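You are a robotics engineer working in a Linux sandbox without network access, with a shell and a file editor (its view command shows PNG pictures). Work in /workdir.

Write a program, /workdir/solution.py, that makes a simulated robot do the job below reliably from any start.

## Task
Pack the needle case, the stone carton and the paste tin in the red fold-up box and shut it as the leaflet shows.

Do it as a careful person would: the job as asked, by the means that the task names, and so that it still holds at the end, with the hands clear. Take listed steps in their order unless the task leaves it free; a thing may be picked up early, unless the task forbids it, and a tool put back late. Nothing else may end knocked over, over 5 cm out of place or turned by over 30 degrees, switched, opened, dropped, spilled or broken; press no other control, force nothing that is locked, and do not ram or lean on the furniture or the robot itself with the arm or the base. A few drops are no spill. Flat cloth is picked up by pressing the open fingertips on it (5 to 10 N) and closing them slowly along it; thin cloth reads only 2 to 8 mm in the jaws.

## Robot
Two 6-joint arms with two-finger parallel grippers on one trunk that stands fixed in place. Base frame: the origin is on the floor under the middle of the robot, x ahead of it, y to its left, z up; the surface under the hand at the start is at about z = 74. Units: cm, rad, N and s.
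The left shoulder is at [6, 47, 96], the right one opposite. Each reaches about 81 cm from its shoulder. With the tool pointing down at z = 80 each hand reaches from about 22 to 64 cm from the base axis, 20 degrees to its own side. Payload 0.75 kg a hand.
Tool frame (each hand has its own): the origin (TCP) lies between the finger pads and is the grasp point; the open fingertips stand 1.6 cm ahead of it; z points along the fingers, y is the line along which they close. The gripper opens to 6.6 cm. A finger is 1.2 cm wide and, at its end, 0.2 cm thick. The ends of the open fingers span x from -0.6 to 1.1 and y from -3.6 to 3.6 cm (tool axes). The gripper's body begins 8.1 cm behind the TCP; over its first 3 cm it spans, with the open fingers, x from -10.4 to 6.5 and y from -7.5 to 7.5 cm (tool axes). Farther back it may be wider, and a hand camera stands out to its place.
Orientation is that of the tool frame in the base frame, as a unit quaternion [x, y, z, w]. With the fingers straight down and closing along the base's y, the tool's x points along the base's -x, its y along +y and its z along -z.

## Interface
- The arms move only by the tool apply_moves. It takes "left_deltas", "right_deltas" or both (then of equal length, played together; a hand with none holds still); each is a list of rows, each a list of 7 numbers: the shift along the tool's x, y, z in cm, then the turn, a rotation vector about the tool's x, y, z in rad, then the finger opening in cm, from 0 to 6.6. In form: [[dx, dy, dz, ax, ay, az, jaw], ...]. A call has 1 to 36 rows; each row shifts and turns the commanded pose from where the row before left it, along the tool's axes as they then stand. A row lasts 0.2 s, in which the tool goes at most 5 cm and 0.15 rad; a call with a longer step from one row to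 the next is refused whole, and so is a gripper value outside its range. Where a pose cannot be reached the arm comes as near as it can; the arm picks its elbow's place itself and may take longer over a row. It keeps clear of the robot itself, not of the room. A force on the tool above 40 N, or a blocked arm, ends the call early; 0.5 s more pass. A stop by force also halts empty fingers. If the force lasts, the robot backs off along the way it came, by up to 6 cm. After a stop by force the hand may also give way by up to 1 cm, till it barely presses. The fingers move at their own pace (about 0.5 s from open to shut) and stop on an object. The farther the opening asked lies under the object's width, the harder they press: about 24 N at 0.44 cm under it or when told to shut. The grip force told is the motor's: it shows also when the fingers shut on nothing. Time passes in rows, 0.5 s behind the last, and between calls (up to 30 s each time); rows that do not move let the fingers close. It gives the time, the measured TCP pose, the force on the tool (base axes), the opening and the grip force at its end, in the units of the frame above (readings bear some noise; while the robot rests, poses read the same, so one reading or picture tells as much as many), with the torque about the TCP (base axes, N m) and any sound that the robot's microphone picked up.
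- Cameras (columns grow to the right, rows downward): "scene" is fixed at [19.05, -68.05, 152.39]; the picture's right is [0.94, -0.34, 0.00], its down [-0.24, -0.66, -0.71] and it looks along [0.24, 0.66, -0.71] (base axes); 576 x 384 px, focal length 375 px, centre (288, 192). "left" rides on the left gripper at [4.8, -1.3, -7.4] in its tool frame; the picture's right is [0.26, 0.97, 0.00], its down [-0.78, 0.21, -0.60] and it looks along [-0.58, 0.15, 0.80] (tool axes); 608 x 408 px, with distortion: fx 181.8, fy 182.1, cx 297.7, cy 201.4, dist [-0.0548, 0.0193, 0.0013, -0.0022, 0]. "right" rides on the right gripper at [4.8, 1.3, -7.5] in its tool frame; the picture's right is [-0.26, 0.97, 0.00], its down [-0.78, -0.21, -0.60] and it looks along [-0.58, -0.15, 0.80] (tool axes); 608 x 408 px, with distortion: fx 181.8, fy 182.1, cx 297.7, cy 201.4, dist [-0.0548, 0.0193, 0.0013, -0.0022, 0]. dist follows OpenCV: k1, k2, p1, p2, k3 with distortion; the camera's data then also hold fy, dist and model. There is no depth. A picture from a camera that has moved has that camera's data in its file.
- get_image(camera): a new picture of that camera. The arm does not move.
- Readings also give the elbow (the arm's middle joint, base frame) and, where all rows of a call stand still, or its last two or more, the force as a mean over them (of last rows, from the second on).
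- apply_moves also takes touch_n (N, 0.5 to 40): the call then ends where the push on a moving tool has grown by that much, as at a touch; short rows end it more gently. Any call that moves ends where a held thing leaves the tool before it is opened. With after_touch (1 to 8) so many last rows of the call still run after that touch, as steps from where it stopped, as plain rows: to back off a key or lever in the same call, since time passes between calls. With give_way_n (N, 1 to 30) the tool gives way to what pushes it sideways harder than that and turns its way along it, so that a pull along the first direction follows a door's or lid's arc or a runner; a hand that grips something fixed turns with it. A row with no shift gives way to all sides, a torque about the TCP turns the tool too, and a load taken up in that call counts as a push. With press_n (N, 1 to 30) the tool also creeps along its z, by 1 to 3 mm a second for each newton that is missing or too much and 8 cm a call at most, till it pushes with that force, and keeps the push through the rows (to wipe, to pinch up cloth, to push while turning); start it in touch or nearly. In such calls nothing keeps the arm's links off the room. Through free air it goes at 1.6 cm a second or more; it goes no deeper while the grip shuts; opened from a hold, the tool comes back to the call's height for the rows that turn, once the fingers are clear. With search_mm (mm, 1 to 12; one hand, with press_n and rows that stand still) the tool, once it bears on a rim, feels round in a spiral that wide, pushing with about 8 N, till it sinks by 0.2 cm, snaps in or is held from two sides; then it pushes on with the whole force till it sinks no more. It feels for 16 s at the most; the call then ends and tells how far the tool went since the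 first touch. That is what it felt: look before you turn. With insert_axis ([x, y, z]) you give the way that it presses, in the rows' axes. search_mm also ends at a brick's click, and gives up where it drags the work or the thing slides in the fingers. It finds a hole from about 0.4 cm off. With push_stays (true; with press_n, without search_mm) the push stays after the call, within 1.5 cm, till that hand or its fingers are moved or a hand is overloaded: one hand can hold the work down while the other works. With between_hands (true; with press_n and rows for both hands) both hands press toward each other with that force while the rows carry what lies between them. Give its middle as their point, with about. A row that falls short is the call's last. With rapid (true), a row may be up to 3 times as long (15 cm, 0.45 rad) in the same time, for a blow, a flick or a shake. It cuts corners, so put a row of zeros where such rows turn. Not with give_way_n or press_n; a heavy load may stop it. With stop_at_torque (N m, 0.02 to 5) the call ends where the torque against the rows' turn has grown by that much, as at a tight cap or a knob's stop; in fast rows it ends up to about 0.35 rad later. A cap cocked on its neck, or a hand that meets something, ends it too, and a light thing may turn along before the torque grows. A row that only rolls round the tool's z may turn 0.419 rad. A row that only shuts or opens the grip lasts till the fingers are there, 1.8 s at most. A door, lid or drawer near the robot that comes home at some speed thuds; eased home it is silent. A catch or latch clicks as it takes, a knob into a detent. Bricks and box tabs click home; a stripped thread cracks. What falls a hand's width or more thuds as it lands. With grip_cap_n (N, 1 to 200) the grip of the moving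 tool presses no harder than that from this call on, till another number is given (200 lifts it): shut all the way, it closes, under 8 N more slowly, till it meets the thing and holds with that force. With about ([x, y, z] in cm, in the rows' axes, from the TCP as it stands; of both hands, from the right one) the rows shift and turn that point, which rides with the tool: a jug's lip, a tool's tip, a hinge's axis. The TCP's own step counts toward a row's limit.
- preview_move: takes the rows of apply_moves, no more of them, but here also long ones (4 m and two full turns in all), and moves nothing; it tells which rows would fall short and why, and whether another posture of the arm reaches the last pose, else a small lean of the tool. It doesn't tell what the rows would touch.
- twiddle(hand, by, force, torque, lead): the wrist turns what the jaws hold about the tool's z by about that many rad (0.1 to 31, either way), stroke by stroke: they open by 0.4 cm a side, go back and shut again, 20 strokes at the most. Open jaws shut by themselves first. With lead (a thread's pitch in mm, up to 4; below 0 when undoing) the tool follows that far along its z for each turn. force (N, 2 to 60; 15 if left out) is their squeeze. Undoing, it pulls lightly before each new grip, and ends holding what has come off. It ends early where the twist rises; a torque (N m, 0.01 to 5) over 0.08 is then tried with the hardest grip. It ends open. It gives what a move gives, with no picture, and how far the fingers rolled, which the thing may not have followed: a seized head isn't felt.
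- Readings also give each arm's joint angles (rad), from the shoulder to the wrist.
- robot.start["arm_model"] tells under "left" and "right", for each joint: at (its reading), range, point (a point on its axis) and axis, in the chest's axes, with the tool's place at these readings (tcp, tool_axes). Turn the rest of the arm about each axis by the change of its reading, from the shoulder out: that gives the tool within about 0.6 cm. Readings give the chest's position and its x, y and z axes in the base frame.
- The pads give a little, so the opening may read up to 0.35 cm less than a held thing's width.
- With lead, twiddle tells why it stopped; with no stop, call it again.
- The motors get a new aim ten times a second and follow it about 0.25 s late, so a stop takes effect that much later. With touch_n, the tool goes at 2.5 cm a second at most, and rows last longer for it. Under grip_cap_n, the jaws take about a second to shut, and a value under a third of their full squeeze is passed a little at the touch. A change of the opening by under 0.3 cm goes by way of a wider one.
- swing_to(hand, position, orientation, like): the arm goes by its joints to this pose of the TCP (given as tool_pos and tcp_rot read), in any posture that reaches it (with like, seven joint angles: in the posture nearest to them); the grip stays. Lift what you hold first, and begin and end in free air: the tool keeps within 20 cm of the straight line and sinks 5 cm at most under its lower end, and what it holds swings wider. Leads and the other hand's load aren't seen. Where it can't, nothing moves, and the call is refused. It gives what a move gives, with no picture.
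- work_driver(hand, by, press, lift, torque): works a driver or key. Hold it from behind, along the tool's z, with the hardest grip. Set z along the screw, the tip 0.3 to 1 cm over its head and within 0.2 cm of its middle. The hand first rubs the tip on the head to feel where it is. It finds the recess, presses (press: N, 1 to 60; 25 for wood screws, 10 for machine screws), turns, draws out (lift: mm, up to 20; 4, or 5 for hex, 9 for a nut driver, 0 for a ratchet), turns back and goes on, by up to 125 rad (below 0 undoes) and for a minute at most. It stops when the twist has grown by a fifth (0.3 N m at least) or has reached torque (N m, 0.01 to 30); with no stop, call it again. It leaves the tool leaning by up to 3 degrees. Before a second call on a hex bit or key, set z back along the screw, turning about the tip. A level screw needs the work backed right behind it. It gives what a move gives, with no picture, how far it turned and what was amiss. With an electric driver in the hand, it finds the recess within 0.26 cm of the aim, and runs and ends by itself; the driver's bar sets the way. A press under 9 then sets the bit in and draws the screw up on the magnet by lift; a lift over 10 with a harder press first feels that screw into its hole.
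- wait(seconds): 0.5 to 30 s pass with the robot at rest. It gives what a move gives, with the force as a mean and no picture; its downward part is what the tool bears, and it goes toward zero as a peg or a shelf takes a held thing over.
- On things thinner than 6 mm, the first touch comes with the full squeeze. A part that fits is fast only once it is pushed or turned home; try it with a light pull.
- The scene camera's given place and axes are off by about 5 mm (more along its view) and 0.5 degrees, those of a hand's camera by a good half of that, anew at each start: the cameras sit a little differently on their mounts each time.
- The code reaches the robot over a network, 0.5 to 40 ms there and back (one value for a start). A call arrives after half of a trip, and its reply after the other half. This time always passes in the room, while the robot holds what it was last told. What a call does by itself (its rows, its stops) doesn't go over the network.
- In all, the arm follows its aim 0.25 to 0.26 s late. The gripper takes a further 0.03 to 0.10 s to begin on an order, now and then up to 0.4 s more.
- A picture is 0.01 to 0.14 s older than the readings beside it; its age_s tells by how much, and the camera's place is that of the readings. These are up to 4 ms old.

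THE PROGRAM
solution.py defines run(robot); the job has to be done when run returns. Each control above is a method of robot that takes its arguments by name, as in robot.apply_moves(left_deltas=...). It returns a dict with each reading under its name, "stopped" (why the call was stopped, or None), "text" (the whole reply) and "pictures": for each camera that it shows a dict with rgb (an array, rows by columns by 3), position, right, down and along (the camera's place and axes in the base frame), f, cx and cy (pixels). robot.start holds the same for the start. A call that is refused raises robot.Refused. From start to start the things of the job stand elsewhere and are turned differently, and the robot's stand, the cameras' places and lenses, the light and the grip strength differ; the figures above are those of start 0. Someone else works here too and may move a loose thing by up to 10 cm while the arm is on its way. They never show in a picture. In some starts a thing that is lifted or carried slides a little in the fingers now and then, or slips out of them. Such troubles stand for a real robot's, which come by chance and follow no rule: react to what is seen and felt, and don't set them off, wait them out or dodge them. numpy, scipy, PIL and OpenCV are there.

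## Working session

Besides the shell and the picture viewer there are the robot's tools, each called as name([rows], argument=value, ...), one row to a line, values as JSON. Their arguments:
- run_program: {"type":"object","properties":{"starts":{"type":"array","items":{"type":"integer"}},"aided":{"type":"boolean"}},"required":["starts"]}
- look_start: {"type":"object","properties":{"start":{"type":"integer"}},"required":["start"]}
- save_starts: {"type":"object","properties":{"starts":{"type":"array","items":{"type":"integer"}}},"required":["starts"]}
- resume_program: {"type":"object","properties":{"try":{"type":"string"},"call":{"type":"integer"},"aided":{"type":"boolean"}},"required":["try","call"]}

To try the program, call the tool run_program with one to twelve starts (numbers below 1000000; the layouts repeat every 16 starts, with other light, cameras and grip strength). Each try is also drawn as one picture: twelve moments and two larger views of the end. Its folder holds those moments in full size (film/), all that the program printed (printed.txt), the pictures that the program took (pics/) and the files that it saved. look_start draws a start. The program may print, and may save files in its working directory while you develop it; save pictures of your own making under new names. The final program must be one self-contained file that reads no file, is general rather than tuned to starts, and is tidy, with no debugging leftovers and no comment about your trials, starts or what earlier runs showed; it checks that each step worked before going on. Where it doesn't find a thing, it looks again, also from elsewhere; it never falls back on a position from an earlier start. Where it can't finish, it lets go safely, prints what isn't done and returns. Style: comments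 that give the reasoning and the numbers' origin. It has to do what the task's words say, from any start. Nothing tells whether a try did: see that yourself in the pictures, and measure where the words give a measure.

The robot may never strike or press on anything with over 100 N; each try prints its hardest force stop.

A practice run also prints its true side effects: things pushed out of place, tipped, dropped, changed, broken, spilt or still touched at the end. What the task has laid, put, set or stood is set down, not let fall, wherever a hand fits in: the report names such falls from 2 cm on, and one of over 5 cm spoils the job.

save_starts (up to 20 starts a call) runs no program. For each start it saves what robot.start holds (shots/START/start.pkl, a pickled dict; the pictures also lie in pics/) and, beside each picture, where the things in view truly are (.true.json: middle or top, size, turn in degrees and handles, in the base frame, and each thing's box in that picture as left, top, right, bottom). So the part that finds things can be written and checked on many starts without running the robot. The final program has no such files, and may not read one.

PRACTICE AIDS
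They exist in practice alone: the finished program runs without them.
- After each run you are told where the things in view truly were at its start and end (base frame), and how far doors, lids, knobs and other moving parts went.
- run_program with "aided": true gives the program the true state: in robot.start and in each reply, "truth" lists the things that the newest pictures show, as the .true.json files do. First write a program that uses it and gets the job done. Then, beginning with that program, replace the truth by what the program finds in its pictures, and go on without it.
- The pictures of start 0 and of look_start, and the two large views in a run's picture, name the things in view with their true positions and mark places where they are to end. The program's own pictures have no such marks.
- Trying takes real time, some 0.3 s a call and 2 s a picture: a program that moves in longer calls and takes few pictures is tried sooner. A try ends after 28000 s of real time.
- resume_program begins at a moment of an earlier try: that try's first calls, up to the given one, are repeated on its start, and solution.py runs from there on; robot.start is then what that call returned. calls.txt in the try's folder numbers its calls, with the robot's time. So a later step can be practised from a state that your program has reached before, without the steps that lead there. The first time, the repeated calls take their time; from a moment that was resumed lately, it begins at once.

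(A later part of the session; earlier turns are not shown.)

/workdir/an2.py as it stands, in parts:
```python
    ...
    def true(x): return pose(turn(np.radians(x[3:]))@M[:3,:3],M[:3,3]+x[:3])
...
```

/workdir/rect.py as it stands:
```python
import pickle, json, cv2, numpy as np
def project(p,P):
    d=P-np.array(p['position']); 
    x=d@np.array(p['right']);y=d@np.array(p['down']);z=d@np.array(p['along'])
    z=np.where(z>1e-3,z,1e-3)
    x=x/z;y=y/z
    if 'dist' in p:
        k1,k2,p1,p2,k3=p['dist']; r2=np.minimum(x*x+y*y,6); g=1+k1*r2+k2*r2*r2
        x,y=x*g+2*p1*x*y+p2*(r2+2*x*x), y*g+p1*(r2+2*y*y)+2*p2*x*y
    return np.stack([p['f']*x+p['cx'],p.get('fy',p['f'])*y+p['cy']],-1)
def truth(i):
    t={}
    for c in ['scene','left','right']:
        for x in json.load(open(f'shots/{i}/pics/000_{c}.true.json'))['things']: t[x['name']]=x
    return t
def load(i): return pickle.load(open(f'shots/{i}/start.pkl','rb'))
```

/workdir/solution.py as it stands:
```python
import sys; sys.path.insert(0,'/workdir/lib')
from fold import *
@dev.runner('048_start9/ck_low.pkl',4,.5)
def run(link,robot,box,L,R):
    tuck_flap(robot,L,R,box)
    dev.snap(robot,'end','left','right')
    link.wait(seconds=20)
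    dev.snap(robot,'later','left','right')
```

View /workdir/v/a.png

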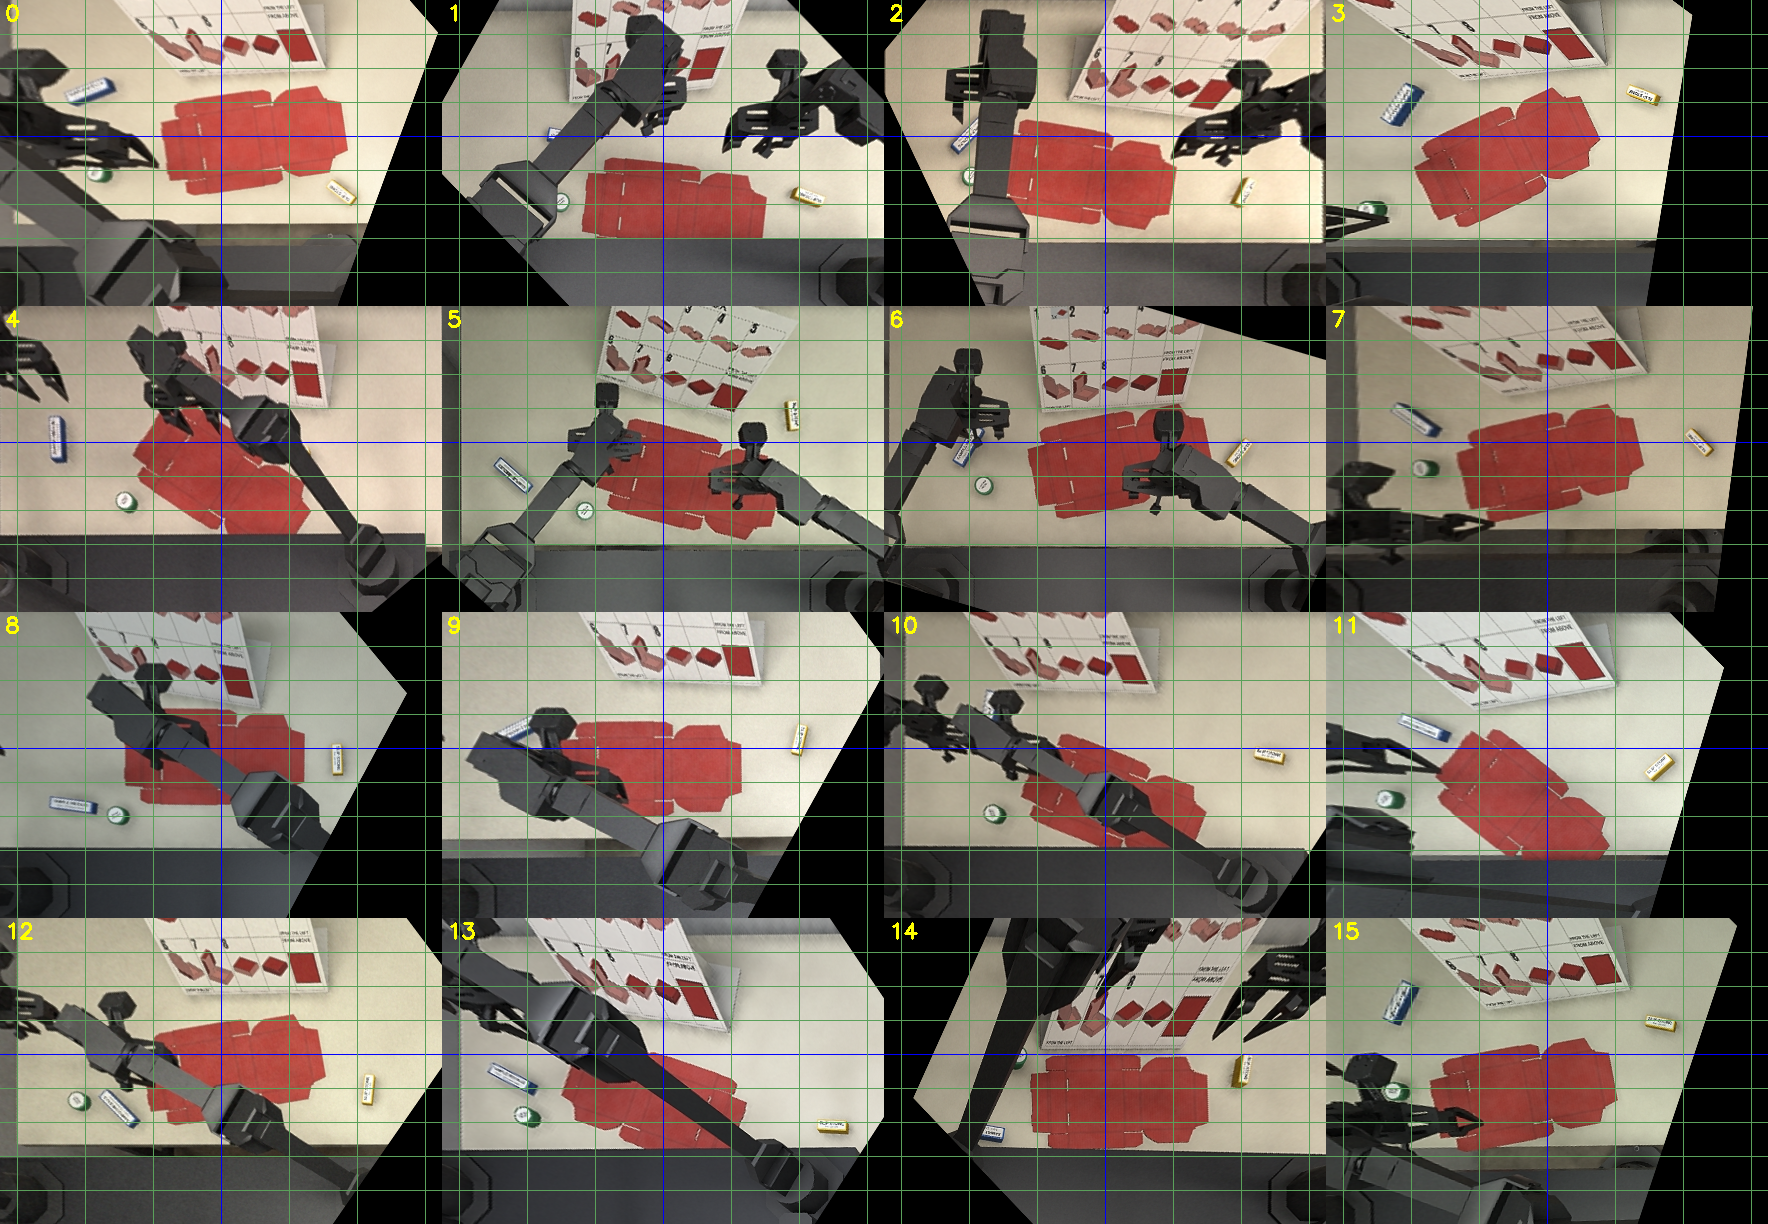

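View /workdir/runs/051_start14/pics/000_scene.png

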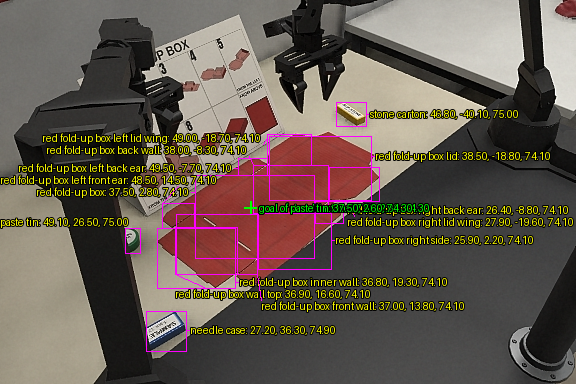

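```bash
cd /workdir; for n in 018 026 027 028 030 032 033 036 037 043 047 048; do echo "=== $n"; tail -n +3 runs/${n}_start9/solution.py; done
```

```text
=== 018
import dev
def run(r):
    link,(robot,box)=dev.load(r,'006_start9/ck_cal.pkl'); robot.link=link; link.robot=robot
    L,R=robot.arms
    drag(robot,L,box,vec(38,8,180),(0,-3,0))
    look(robot,box,[L]);print(box.place);link.truth('dragged')
    dev.save(link,'drag',(robot,box))
    pry(robot,L,box,'side+',-5);link.truth()
    pry(robot,L,box,'side-',-5);link.truth()
    pry(robot,L,box,'inner',0,inside=1.1);link.truth()
    robot.travel({L:parked(L)})
    pry(robot,R,box,'wing+',23,cap=14,force=20,more=6);link.truth()
    pry(robot,R,box,'wing-',23,cap=22,force=20,more=6);link.truth()
    pry(robot,R,box,'flap',0,cap=18,force=20,more=6,pull=0);link.truth()
    dev.save(link,'pried',(robot,box))
    dev.finish(link,6,.5)
=== 026
def run(r):
    link,(robot,box)=dev.load(r,'018_start9/ck_drag.pkl'); robot.link=link; link.robot=robot
    L,R=robot.arms
    look(robot,box,[L]); print(box.place); link.truth()
    robot.travel({L:raised(holding_pose(L,box.at(-12,-6,0)),12)})
    for name,s,holder,lifter in (('side+',1,R,L),('side-',-1,L,R)):
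        C=crease_frame(box,name,0,inward=True)
        hold_down(robot,holder,box,(12.2*s,0,0),against=5*C[:3,0]); print(holder.force)
        heave(robot,lifter,C,23.11,45)
        lift(robot,holder)
        dev.snap(robot,'after','scene')
        look(robot,box,[holder],{name:10}); print(box.place,box.angles[name])
        robot.move(lifter,raised(lifter.goal,2))
    dev.save(link,'tipped',(robot,box))
    dev.finish(link,3,.7)
=== 027
def run(r):
    link,(robot,box)=dev.load(r,'026_start9/ck_tipped.pkl'); robot.link=link; link.robot=robot
    L,R=robot.arms
    box.angles['side+']=14.6
    robot.travel({R:raised(holding_pose(R,box.at(5,6,0)),12)})
    for name,s,holder,lifter in (('side-',-1,R,L),('side+',1,L,R)):
        y=2*holder.side
        C=crease_frame(box,name,y)
        hold_down(robot,holder,box,(-5*s,-y,0),against=4*C[:3,0]); print(holder.force)
        sweep(robot,lifter,C,4.83,box.angles[name],145)
        lift(robot,holder,9)
        box.angles[name]=78
        dev.snap(robot,'after','scene')
        look(robot,box,[holder],{name:10}); print(box.place,box.angles[name])
        robot.move(lifter,raised(lifter.goal,2))
        if s<0: robot.travel({R:raised(holding_pose(R,box.at(12,6,0)),12)})
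    dev.save(link,'sides',(robot,box))
    dev.finish(link,4,.55)
=== 028
def run(r):
    link,(robot,box)=dev.load(r,'026_start9/ck_tipped.pkl'); robot.link=link; link.robot=robot
    L,R=robot.arms
    box.angles['side+']=14.6
    robot.travel({R:raised(holding_pose(R,box,(5,6,0)),12)})
    def wall(name,s,mid,length,holder,lifter):
        y=2*holder.side
        C=crease_frame(box,name,mid+y)
        hold_down(robot,holder,box,(-4.5*s,mid-y,0),against=4*C[:3,0],height=9); print(holder.force)
        sweep(robot,lifter,C,length,box.angles[name],148)
        lift(robot,holder,9)
        box.angles[name]=78
        dev.snap(robot,'after','scene')
        look(robot,box,[holder],{name:10}); print(box.place,box.angles[name])
    wall('side-',-1,0,4.83,R,L)
    robot.travel({R:raised(holding_pose(R,box,(12,6,0)),9)})
    wall('side+',1,0,4.83,L,R)
    dev.save(link,'sides',(robot,box))
    robot.travel({R:raised(holding_pose(R,box,(-12,22,0)),12)})
    for name,s,holder,lifter in (('wing+',1,L,R),('wing-',-1,R,L)):
        C=crease_frame(box,name,22,inward=True)
        hold_down(robot,holder,box,(11.2*s,22,0),against=5*C[:3,0],height=10,tilt=28); print(holder.force)
        heave(robot,lifter,C,21.43,48)
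        lift(robot,holder)
        dev.snap(robot,'after','scene')
        box.angles[name]=12
        look(robot,box,[holder],{name:10}); print(box.place,box.angles[name])
    dev.save(link,'wtip',(robot,box))
    dev.finish(link,4,.55)
=== 030
def run(r):
    link,(robot,box)=dev.load(r,'029_start9/ck_wings.pkl'); robot.link=link; link.robot=robot
    L,R=robot.arms
    box.angles.update({'side+':83,'side-':83,'wing+':98})
    robot.travel({L:raised(holding_pose(L,box,(9,-12,0),15),9)})
    hold_down(robot,R,box,(0,12,0),force=15,height=9)
    for name in ('front ear+','front ear-'): fold_ear(robot,L,box,name)
    lift(robot,R,9)
    robot.travel({R:raised(holding_pose(R,box,(9,13,0),15),9)})
    hold_down(robot,L,box,(0,-6,0),force=15,height=9)
    for name in ('back ear+','back ear-'): fold_ear(robot,R,box,name)
    lift(robot,L,9)
    look(robot,box,[L]); print(box.place); link.truth()
    dev.save(link,'ears',(robot,box))
    robot.travel({L:raised(holding_pose(L,box,(0,-18,0),15),9)})
    C=crease_frame(box,'top',0)
    hold_down(robot,R,box,(0,3,0),against=5*C[:3,0],height=9,tilt=36)
    heave(robot,L,C,5.35,40,tilts=(0,8,16))
    box.angles['top']=18
    look(robot,box,[L],{'top':10}); print(box.place,box.angles['top']); link.truth()
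    dev.save(link,'strip',(robot,box))
    dev.finish(link,3,.6)
=== 032
@dev.runner('029_start9/ck_wings.pkl',5,.45)
def run(link,robot,box,L,R):
    box.angles.update({'side+':83,'side-':83,'wing+':98})
    robot.travel({L:raised(holding_pose(L,box,(9,-12,0),15),9)})
    drag(robot,R,box,vec(39,1,180),(0,6,0)); print(box.place); link.truth()
    dev.save(link,'drag',(robot,box))
    hold_down(robot,R,box,(0,12,0),force=15,height=9)
    for name in ('front ear+','front ear-'): fold_ear(robot,L,box,name)
    lift(robot,R,9)
    dev.save(link,'fears',(robot,box))
    robot.travel({R:raised(holding_pose(R,box,(9,13,0),15),9)})
    hold_down(robot,L,box,(0,-6,0),force=15,height=9)
    for name in ('back ear+','back ear-'): 
        fold_ear(robot,R,box,name,final=115,hold=1); squeeze_ear(robot,R,box,name)
    lift(robot,L,9)
    look(robot,box,[L]); print(box.place); link.truth()
    dev.save(link,'ears',(robot,box))
    robot.travel({L:raised(holding_pose(L,box,(0,-18,0),15),9)})
    C=crease_frame(box,'top',0)
    hold_down(robot,R,box,(0,3,0),against=5*C[:3,0],height=9,tilt=36)
    heave(robot,L,C,5.35,40,tilts=(0,8,16))
    box.angles['top']=18
    look(robot,box,[L],{'top':10}); print(box.place,box.angles['top']); link.truth()
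    dev.save(link,'strip',(robot,box))
    # push the strip's edge along the front wall's arc and see how the creases share the bend
    C=crease_frame(box,'front',0); s=Stance(L,C,[(10,0)],lean=30,tilts=(0,))
    robot.move(L,s.at(11,4),s.at(10.6,.35),speed=5)
    for x,z in ((9.5,.6),(8.8,2),(8,3.5),(6.8,5),(5,6.8),(3,7.8),(1,8.2),(-1,8.2)):
        robot.move(L,s.at(x,z),speed=5); report(s,(x,z)); dev.snap(robot,'%g'%x,'left')
=== 033
@dev.runner('032_start9/ck_fears.pkl',4,.5)
def run(link,robot,box,L,R):
    robot.travel({R:raised(holding_pose(R,box,(9,13,0),15),9)})
    hold_down(robot,L,box,(0,-6,0),force=15,height=9)
    for name in ('back ear+','back ear-'): 
        fold_ear(robot,R,box,name,final=115,hold=1); squeeze_ear(robot,R,box,name)
    dev.SNAPS.clear()
    lift(robot,L,9)
    look(robot,box,[L]); print(box.place); link.truth()
    dev.save(link,'ears',(robot,box))
    robot.travel({L:raised(holding_pose(L,box,(0,-18,0),15),9)})
    C=crease_frame(box,'top',-1)
    hold_down(robot,R,box,(2.5,4,0),against=4*C[:3,0],height=9,tilt=40)
    heave(robot,L,C,5.35,72,push=10,tilts=(0,8,16))
    box.angles['top']=25
    look(robot,box,[L],{'top':10,'inner':5}); print(box.place,box.angles['top'],box.angles['inner']); link.truth()
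    dev.save(link,'strip',(robot,box))
    sweep(robot,L,crease_frame(box,'top',-1),5.35,link.angles['top']+link.angles['inner'],150,push=4,tilts=(0,),lean=20,strength=2.5)
    box.angles['top']=80
    look(robot,box,[L],{'top':15,'inner':15}); print(box.place,box.angles['top'],box.angles['inner']); link.truth()
    box.angles.update(top=link.angles['top'],inner=link.angles['inner'])
    dev.save(link,'curl',(robot,box))
    pull_front(robot,L,box,-1)
    look(robot,box,[L],{'front':10,'top':10}); print(box.place,box.angles['front'],box.angles['top']); link.truth()
    box.angles.update(front=link.angles['front'])
    dev.save(link,'pulled',(robot,box))
    roll_front(robot,L,box,-1)
    lift(robot,R,9)
    dev.snap(robot,'end','left')
    dev.save(link,'front',(robot,box))
=== 036
@dev.runner('033_start9/ck_ears.pkl',4,.5)
def run(link,robot,box,L,R):
    robot.travel({L:raised(holding_pose(L,box,(0,-18,0),15),9)})
    C=crease_frame(box,'top',0)
    hold_down(robot,R,box,(0,3,0),force=27,against=7*C[:3,0],height=9,tilt=34)
    look(robot,box,[L]); print(box.place); link.truth()
    C=crease_frame(box,'top',0)
    heave(robot,L,C,5.35,72,push=(12,16,16),tilts=(0,8,16))
    box.angles['top']=15; box.angles['inner']=10
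    look(robot,box,[L],{'top':10,'inner':5}); print(box.place,box.angles['top'],box.angles['inner']); link.truth()
    dev.save(link,'strip',(robot,box))
    if link.angles['top']+link.angles['inner']<8: return
    sweep(robot,L,crease_frame(box,'top',0),5.35,link.angles['top']+link.angles['inner'],150,push=4,tilts=(0,),lean=20,strength=2.5)
    box.angles['top']=45; box.angles['inner']=40
    look(robot,box,[L],{'top':15,'inner':15}); print(box.place,box.angles['top'],box.angles['inner']); link.truth()
    box.angles.update(top=link.angles['top'],inner=link.angles['inner'])
    dev.save(link,'curl',(robot,box))
    if link.angles['top']+link.angles['inner']<50: return
    pull_front(robot,L,box,0)
    look(robot,box,[L],{'front':10,'top':10}); print(box.place,box.angles['front'],box.angles['top']); link.truth()
    box.angles.update(front=link.angles['front'])
    dev.save(link,'pulled',(robot,box))
    if link.angles['front']<8: return
    roll_front(robot,L,box,0)
    lift(robot,R,9)
    dev.snap(robot,'end','left')
    dev.save(link,'front',(robot,box))
=== 037
@dev.runner('036_start9/ck_strip.pkl',4,.5)
def run(link,robot,box,L,R):
    lift(robot,R,9)
    robot.travel({L:raised(holding_pose(L,box,(0,-24,0),15),12)})
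    drag(robot,R,box,vec(38,9,180),(0,3,0),tilt=34); print(box.place); link.truth()
    C=crease_frame(box,'front',0); out=C[:3,0]
    robot.travel({L:raised(holding_pose(L,box,(0,-18,0),15),9)})
    hold_down(robot,R,box,(0,3,0),height=9,tilt=34)
    look(robot,box,[L],{'top':5,'inner':5}); print(box.place,box.angles['top'],box.angles['inner']); link.truth()
    dev.save(link,'p3',(robot,box))
    h=Hem(L,box,('front','top','inner'),4.65)
    a=(0,box.angles['top'],box.angles['inner'])
    h.take(robot,a); report(h.stance,'taken'); dev.snap(robot,'taken','left')
    b=(3,23,23); c=(55,18,18); d=(22,25,25); e=(20,62,62); f=(26,36,36)
    robot.move(L,*h.way(a,b),speed=4); report(h.stance,'grip'); dev.snap(robot,'grip','left')
    robot.move(L,*h.way(b,c,5*(UP*cos(55)-out*sin(55))),speed=5); link.wait(seconds=4); report(h.stance,'pulled'); dev.snap(robot,'pulled','left')
    robot.move(L,*h.way(c,d),speed=5)
    lift(robot,R,9); robot.travel({R:parked(R)})
    robot.move(L,*h.way(d,e),speed=7); link.wait(seconds=8); report(h.stance,'curled'); dev.snap(robot,'curled','left','scene')
    robot.move(L,*h.way(e,f),speed=7)
    h.release(robot,f)
    box.angles.update(zip(h.row,f))
    robot.travel({L:raised(holding_pose(L,box,(0,-18,0),15),12)})
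    hold_down(robot,R,box,(0,3,0),height=9,tilt=34,against=3*out)
    look(robot,box,[L],{'front':8,'top':8,'inner':8}); print(box.place,[box.angles[n] for n in h.row]); link.truth()
    dev.snap(robot,'rest','left')
    dev.save(link,'curl',(robot,box))
    if link.angles['front']<12: return
    roll_front(robot,L,box,0)
    lift(robot,R,9)
    dev.snap(robot,'end','left')
    dev.save(link,'front',(robot,box))
=== 043
@dev.runner('040_start9/ck_nudged.pkl',4,.5)
def run(link,robot,box,L,R):
    lift(robot,R,3)
    drag(robot,R,box,vec(38,3,180),(0,3,0),34); link.truth(); print(box.place)
    hold_down(robot,R,box,(-2,3,0),20,against=4*box.way(0,-1,0),height=9,tilt=34)
    look(robot,box,[R]); print(box.place)
    dev.save(link,'ready',(robot,box))
    roll_front(robot,L,R,box)
    dev.snap(robot,'end','left')
    dev.save(link,'front',(robot,box))
=== 047
@dev.runner('043_start9/ck_ready.pkl',4,.5)
def run(link,robot,box,L,R):
    lift(robot,R,2)
    hold_down(robot,R,box,(2,3,0),20,against=4*box.way(0,-1,0),height=2,tilt=34)
    roll_front(robot,L,R,box)
    dev.snap(robot,'end','left')
    dev.save(link,'front',(robot,box))
    robot.travel({R:raised(holding_pose(R,box,(5,22,0)),12)})
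    hold_down(robot,L,box,(0,-1,0),16,height=9,tilt=25)
    look(robot,box,[R]); print(box.place)
    raise_back(robot,R,box)
    robot.travel({R:raised(holding_pose(R,box,(0,33,0),45),20)})
    look(robot,box,[R],{'back':8,'lid':6}); print(box.angles['back'],box.angles['lid']); dev.snap(robot,'rest','right')
    dev.save(link,'back',(robot,box))
    fold_flap(robot,R,box)
    dev.snap(robot,'done','right','scene')
    dev.save(link,'flap',(robot,box))
=== 048
@dev.runner('047_start9/ck_front.pkl',4,.5)
def run(link,robot,box,L,R):
    robot.travel({R:raised(holding_pose(R,box,(5,22,0)),12)})
    hold_down(robot,L,box,(0,-1,0),16,height=9,tilt=25)
    look(robot,box,[R]); print(box.place)
    raise_back(robot,R,box)
    robot.travel({R:raised(holding_pose(R,box,(0,35,0),40),20)})
    look(robot,box,[R,'scene'],{'back':6,'lid':5},maybe=[{'back':a} for a in (4,12,20,36,44)]); print(box.angles['back'],box.angles['lid']); dev.snap(robot,'rest','right')
    dev.save(link,'back',(robot,box))
    box.angles.update(back=link.angles['back'],lid=link.angles['lid'])
    fold_flap(robot,R,box)
    lift(robot,L,12)
    dev.snap(robot,'done','right','scene')
    dev.save(link,'flap',(robot,box))
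    box.angles.update(back=link.angles['back'],lid=link.angles['lid'])
    shut_lid(robot,L,R,box)
    dev.snap(robot,'end','left','right')
    link.wait(seconds=20)
    dev.snap(robot,'later','left','right')
```

```bash
cd /workdir; python3 - <<'E'
from rect import *
for i in range(16):
    t=truth(i); s=load(i)
    print(i,[ (k[:6],t[k]['centre'][:2],t[k]['yaw']) if k in t else None for k in ('red fold-up box','needle case','paste tin','stone carton')], s['pictures']['scene']['position'], s['left_tool_pos'], s['right_tool_pos'])
print(set(k for i in range(16) for k in truth(i)))
E
cat runs/006_start9/printed.txt | head -40
```

```text
0 [('red fo', [47.5, -3.1], -172.0), ('needle', [61.8, 35.8], -69.0), ('paste ', [38.5, 33.5], -27.0), ('stone ', [32.8, -36.1], 52.0)] [ 19.05 -68.05 152.39] [36.66, 24.96, 107.66] [33.66, -10.99, 104.13]
1 [('red fo', [28.0, 4.3], 174.0), ('needle', [48.2, 27.7], 79.0), ('paste ', [29.6, 30.1], -50.0), ('stone ', [31.1, -41.3], 70.0)] [  2.45  37.48 166.84] [36.58, 20.19, 104.07] [34.65, -7.07, 99.16]
2 [('red fo', [39.8, 13.0], 171.0), ('needle', [50.5, 40.1], 136.0), ('paste ', [38.2, 39.7], -34.0), ('stone ', [33.6, -40.3], 153.0)] [  7.89  54.24 163.51] [40.85, 42.3, 102.74] [35.18, -3.56, 99.28]
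3 [('red fo', [40.6, 18.1], -155.0), ('needle', [58.2, 40.7], 146.0), ('paste ', [27.8, 49.3], -165.0), ('stone ', [61.3, -28.6], 70.0)] [ 32.92 -74.17 142.69] [36.96, 32.71, 98.95] [28.95, -0.97, 103.98]
4 [('red fo', [42.6, 5.4], 146.0), ('needle', [50.1, 46.8], 2.0), ('paste ', [31.7, 26.8], -32.0), ('stone ', [42.6, -25.7], -170.0)] [-52.06 -67.27 208.74] [39.57, 25.29, 102.71] [34.5, -7.78, 98.67]
5 [('red fo', [39.7, 0.0], 165.0), ('needle', [39.3, 44.4], 49.0), ('paste ', [29.0, 23.5], -41.0), ('stone ', [56.5, -36.6], -174.0)] [ 21.44  24.1  187.94] [40.61, 19.95, 99.16] [33.58, -10.95, 97.81]
6 [('red fo', [43.1, 3.7], -168.0), ('needle', [48.3, 40.8], -31.0), ('paste ', [36.6, 36.3], -40.0), ('stone ', [46.3, -38.0], 141.0)] [ 10.68  10.67 180.71] [41.88, 30.57, 100.97] [28.19, -6.84, 105.95]
7 [('red fo', [42.2, 5.9], -168.0), ('needle', [55.8, 36.1], 55.0), ('paste ', [41.7, 33.9], -173.0), ('stone ', [49.1, -45.3], 44.0)] [ 35.38 -80.74 145.76] [36.38, 27.32, 100.89] [28.24, -6.52, 94.7]
8 [('red fo', [45.5, 10.5], 180.0), ('needle', [31.0, 43.8], -97.0), ('paste ', [28.1, 30.7], 120.0), ('stone ', [44.4, -32.9], -178.0)] [  6.42 -44.34 164.99] [33.74, 32.51, 105.26] [35.15, -3.96, 98.08]
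9 [('red fo', [44.0, 9.6], -180.0), ('needle', [55.4, 38.8], 116.0), ('paste ', [37.2, 41.7], -68.0), ('stone ', [51.8, -41.3], 166.0)] [ 11.19 -53.84 165.5 ] [40.96, 31.2, 102.59] [28.11, -7.24, 103.32]
10 [('red fo', [36.6, 4.8], 159.0), ('needle', [59.2, 33.6], 170.0), ('paste ', [29.7, 32.2], 23.0), ('stone ', [47.3, -48.0], -102.0)] [-27.31 -95.77 225.03] [37.28, 18.97, 97.51] [28.49, -5.42, 105.05]
11 [('red fo', [37.2, 11.6], 142.0), ('needle', [55.8, 33.4], 68.0), ('paste ', [35.0, 42.8], 132.0), ('stone ', [44.6, -34.3], -47.0)] [ 19.1  -71.79 139.85] [35.94, 35.34, 101.98] [35.14, -4.23, 99.65]
12 [('red fo', [45.2, 3.4], -170.0), ('needle', [34.1, 28.9], 45.0), ('paste ', [36.2, 40.5], -141.0), ('stone ', [39.7, -43.8], -6.0)] [-10.4  -67.42 192.12] [44.06, 27.12, 98.17] [28.62, -4.73, 105.12]
13 [('red fo', [34.2, -4.4], -19.0), ('needle', [42.9, 42.9], -117.0), ('paste ', [31.7, 38.6], -74.0), ('stone ', [28.3, -50.7], -93.0)] [-29.64 -91.62 170.69] [36.81, 19.86, 104.06] [27.22, -10.1, 106.24]
14 [('red fo', [37.5, 2.8], -177.0), ('needle', [27.2, 36.3], 82.0), ('paste ', [49.1, 26.5], -112.0), ('stone ', [46.8, -40.1], 171.0)] [-23.61  55.5  150.76] [40.08, 22.7, 99.65] [33.98, -9.89, 97.94]
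15 [('red fo', [38.4, 12.4], -170.0), ('needle', [65.9, 39.5], 152.0), ('paste ', [40.3, 40.8], -91.0), ('stone ', [59.2, -35.2], -102.0)] [ 24.88 -59.87 158.58] [39.84, 27.17, 100.09] [28.72, -3.08, 100.92]
{'red fold-up box left side', 'red fold-up box right back ear', 'red fold-up box inner wall', 'red fold-up box left front ear', 'paste tin', 'red fold-up box wall top', 'red fold-up box back wall', 'red fold-up box right lid wing', 'stone carton', 'red fold-up box', 'red fold-up box right front ear', 'needle case', 'red fold-up box lid', 'red fold-up box front wall', 'red fold-up box left back ear', 'red fold-up box inside', 'red fold-up box left lid wing', 'red fold-up box right side', 'red fold-up box lid flap'}
left 352 [ 0.59 -0.21 -1.18  0.48  1.73 -1.17]
left 204 [-0.14 -0.6  -0.37 -0.36 -0.27 -0.25]
left 216 [ 0.15 -0.06 -0.24 -0.05  0.28 -0.21]
left 276 [ 0.14  0.03  0.1  -0.15  0.08 -0.07]
left 252 [-0.46 -0.07 -0.14 -0.04  0.88  0.43]
left 187 [-0.07  0.   -0.04 -0.37 -0.12  0.06]
right 264 [ 0.98  0.42  0.49 -1.52  1.48  1.44]
right 239 [ 0.04 -0.03  0.01 -0.32 -0.54 -0.13]
right 166 [ 0.17 -0.06 -0.07  0.06 -0.47 -0.02]
right 247 [ 0.19  0.17  0.08  0.09 -0.42 -0.03]
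right 220 [-0.18 -0.06  0.06 -0.22  0.47  0.12]
right 134 [ 0.1   0.17  0.03  0.19 -0.14  0.11]
[ 44.16  10.11 180.53] [[-0.22 -0.02 -0.17 -0.68  0.82  2.11 -0.05 -0.07 -0.6  -0.27  0.09 -0.09]
 [-0.1  -0.08 -0.05  1.62 -1.61 -0.06 -0.03  0.1   0.11 -0.17  0.02 -0.07]] 0.4991434561933187 2.382482313064181
  TRUE  #29 t=69 [44.0, 9.6, 74.1] -180.0 tilt 0 {}
CHECKPOINT cal call 30 t 70.3
R [0.14 8.99 0.68] [-4.54 -5.91  4.22]
R 4 [0.15 8.96 0.72] [3.23 3.74 9.61]
R 8 [0.22 9.04 0.63] [ 6.56  7.55 15.13]
R 12 [0.19 9.14 0.62] [ 9.52 10.94 17.71]
[ 44.16  10.11 180.53] 243.33369539010263 [ 44.2   10.25 180.56]
  TRUE  #36 t=80 [44.0, 9.6, 74.1] 180.0 tilt 0 {}
L 1 [14.76 -4.45  0.83] [ 0.1  -1.08  3.19]
L 0.5 [14.78 -4.46  0.23] [-0.63  0.62  2.84]
L 0 [14.75 -4.45  0.07] [-2.82  2.43 13.69]
L -0.3 [14.78 -4.53  0.03] [-5.85  6.67 20.79]
  TRUE down #41 t=85 [43.9, 9.6, 74.1] 180.0 tilt 0 {}
L [13.93 -4.   -0.25] [14.58 -4.27  0.06] [-17.13  16.1   20.31] [ 7.82  8.4  18.67]
  TRUE -3 #43 t=86 [43.9, 9.5, 74.1] 180.0 tilt 0 {}
L [13.63 -4.   -0.24] [14.27 -4.16  0.05] [-17.16  13.9   19.04] [ 7.6   8.11 18.5 ]
  TRUE -3 #45 t=87 [43.9, 9.5, 74.1] 180.0 tilt 0 {}
L [13.62 -4.    0.39] [13.97 -4.09  0.08] [-4.26 -1.11 -5.33] [ 5.78  5.84 19.36]
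  TRUE 5 #47 t=89 [43.9, 9.5, 74.1] 180.0 tilt 0 {}
L [13.49 -4.    1.16] [13.32 -4.13  1.17] [ 0.22 -0.84 -4.86] [ 4.65  5.86 20.11]
  TRUE 15 #49 t=90 [43.9, 9.5, 74.1] 180.0 tilt 0 {'side+': 1.1}
L [13.04 -4.    2.25] [13.04 -4.27  2.25] [-0.43 -0.01 -4.84] [ 5.16  5.68 19.14]
  TRUE 30 #51 t=92 [43.9, 9.5, 74.1] 180.0 tilt 0 {'side+': 1.1}
L [11.97 -4.    3.37] [11.9  -4.1   3.37] [-0.43  0.   -5.05] [ 4.94  5.82 18.98]
  TRUE 50 #53 t=93 [43.9, 9.5, 74.1] 180.0 tilt 0 {'side+': 1.1}
L [10.23 -4.    4.06] [10.06 -4.14  4.01] [-4.79  5.18  1.54] [ 4.94  5.69 19.39]
```

```bash
cd /workdir; python3 - <<'E'
from rect import *
import json
crops=[]
for i in range(16):
    s=load(i)
    for c in ('left','right','scene'):
        for t in json.load(open(f'shots/{i}/pics/000_{c}.true.json'))['things']:
            if t['name'] in ('needle case','paste tin','stone carton'):
                l,tp,r,b=t['box']; cx,cy=(l+r)//2,(tp+b)//2
                h=max(r-l,b-tp)//2+8
                im=np.pad(s['pictures'][c]['rgb'],((200,200),(200,200),(0,0)))[200+cy-h:200+cy+h,200+cx-h:200+cx+h,::-1]
                im=cv2.resize(im,(120,120),interpolation=cv2.INTER_CUBIC); cv2.putText(im,f'{i}{c[0]} {2*h}',(2,12),0,.4,(255,0,255),1)
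                crops.append((t['name'],c=='scene',im))
crops=[c[2] for c in sorted(crops,key=lambda c:c[:2])]
while len(crops)%13: crops.append(np.zeros((120,120,3),np.uint8))
cv2.imwrite('v/a.png',np.vstack([np.hstack(crops[j:j+13]) for j in range(0,len(crops),13)]))
E
```

```text
Traceback (most recent call last):
  File "<stdin>", line 9, in <module>
KeyError: 'box'
```

View /workdir/v/a.png

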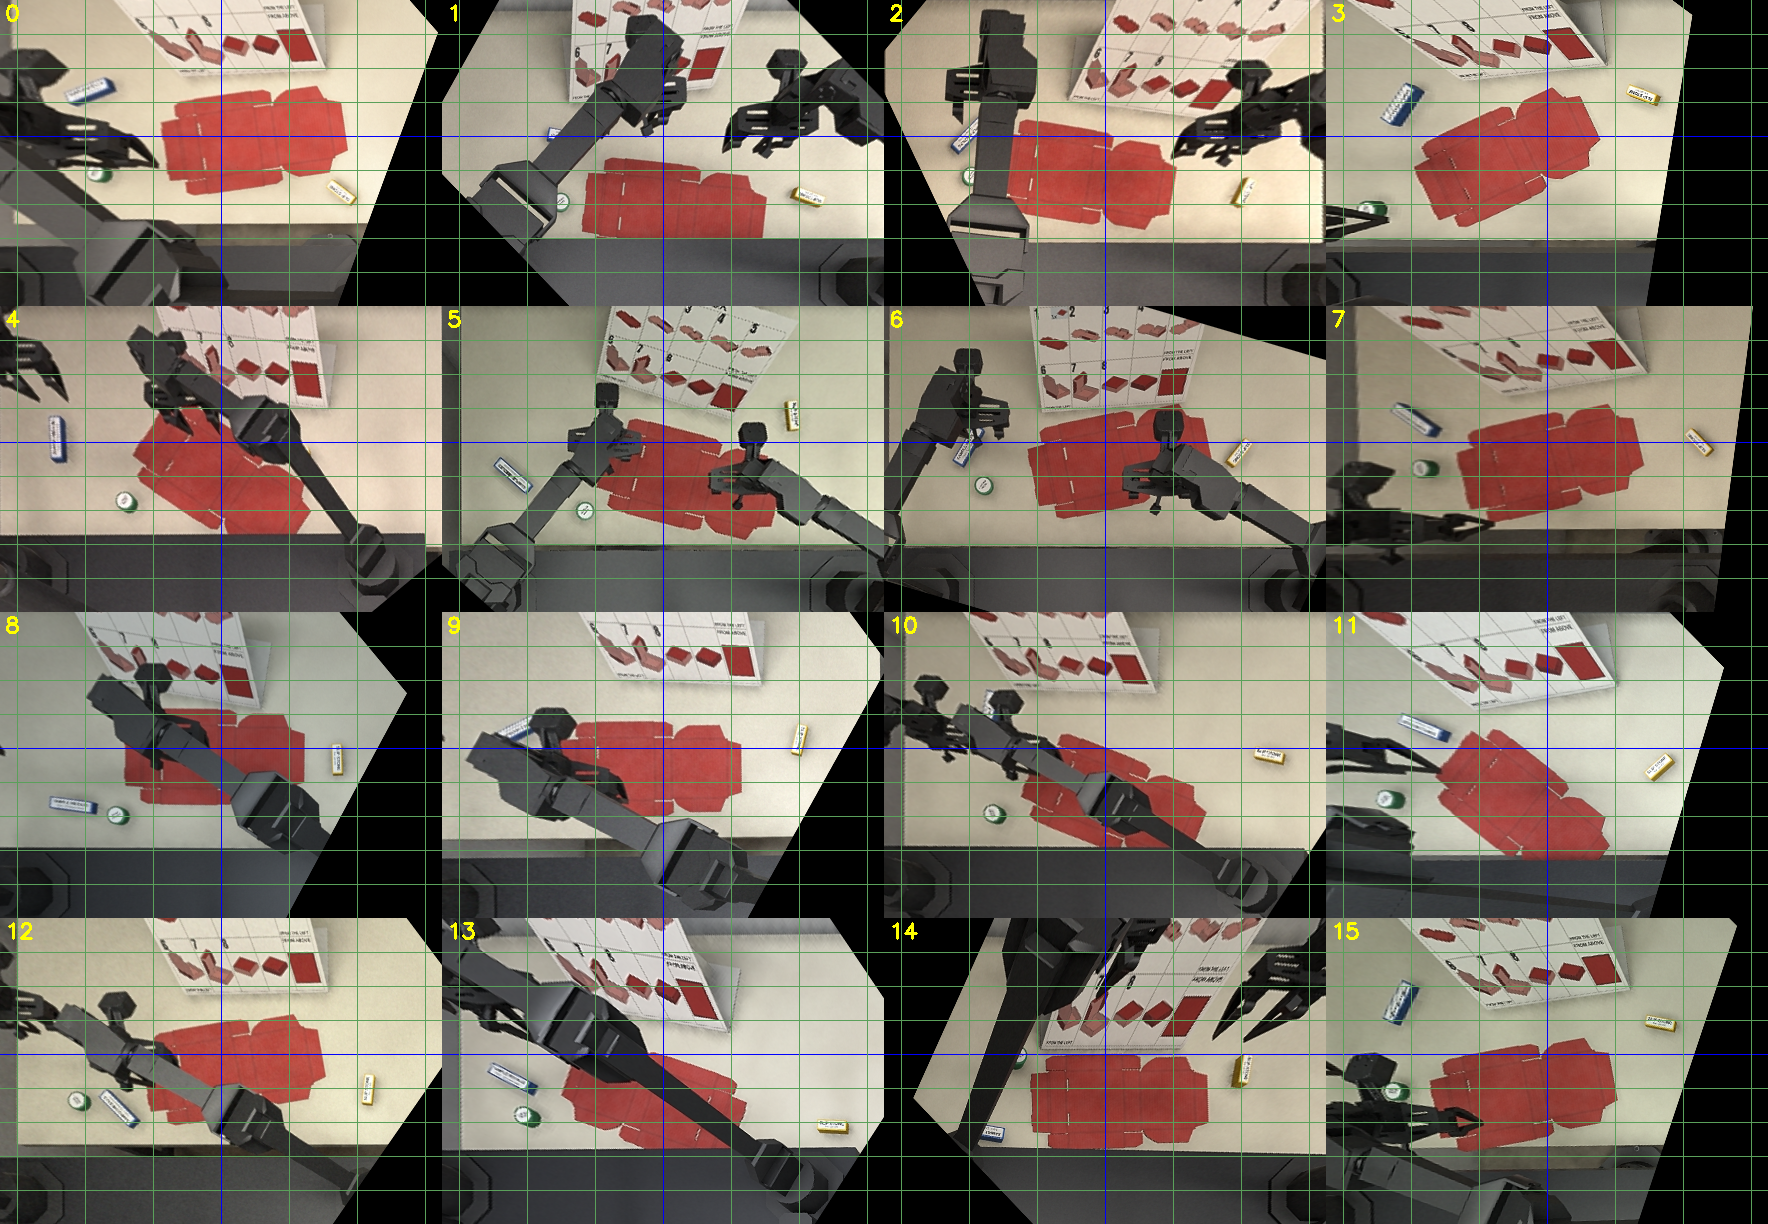

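```bash
cd /workdir; rm v/a.png; python3 - <<'E'
from rect import *
import json
crops=[]
for i in range(16):
    s=load(i)
    for c in ('left','right','scene'):
        for t in json.load(open(f'shots/{i}/pics/000_{c}.true.json'))['things']:
            if t['name'] in ('needle case','paste tin','stone carton') and 'box' in t:
                l,tp,r,b=t['box']; cx,cy=(l+r)//2,(tp+b)//2
                h=max(r-l,b-tp)//2+8
                im=np.pad(s['pictures'][c]['rgb'],((200,200),(200,200),(0,0)))[200+cy-h:200+cy+h,200+cx-h:200+cx+h,::-1]
                im=cv2.resize(im,(110,110),interpolation=cv2.INTER_CUBIC); cv2.putText(im,f'{i}{c[0]} {2*h}',(2,12),0,.4,(255,0,255),1)
                crops.append((t['name'],c=='scene',im))
crops=[c[2] for c in sorted(crops,key=lambda c:c[:2])]
while len(crops)%13: crops.append(np.zeros((110,110,3),np.uint8))
cv2.imwrite('v/a.png',np.vstack([np.hstack(crops[j:j+13]) for j in range(0,len(crops),13)]))
E
```

```text
(no output)
```

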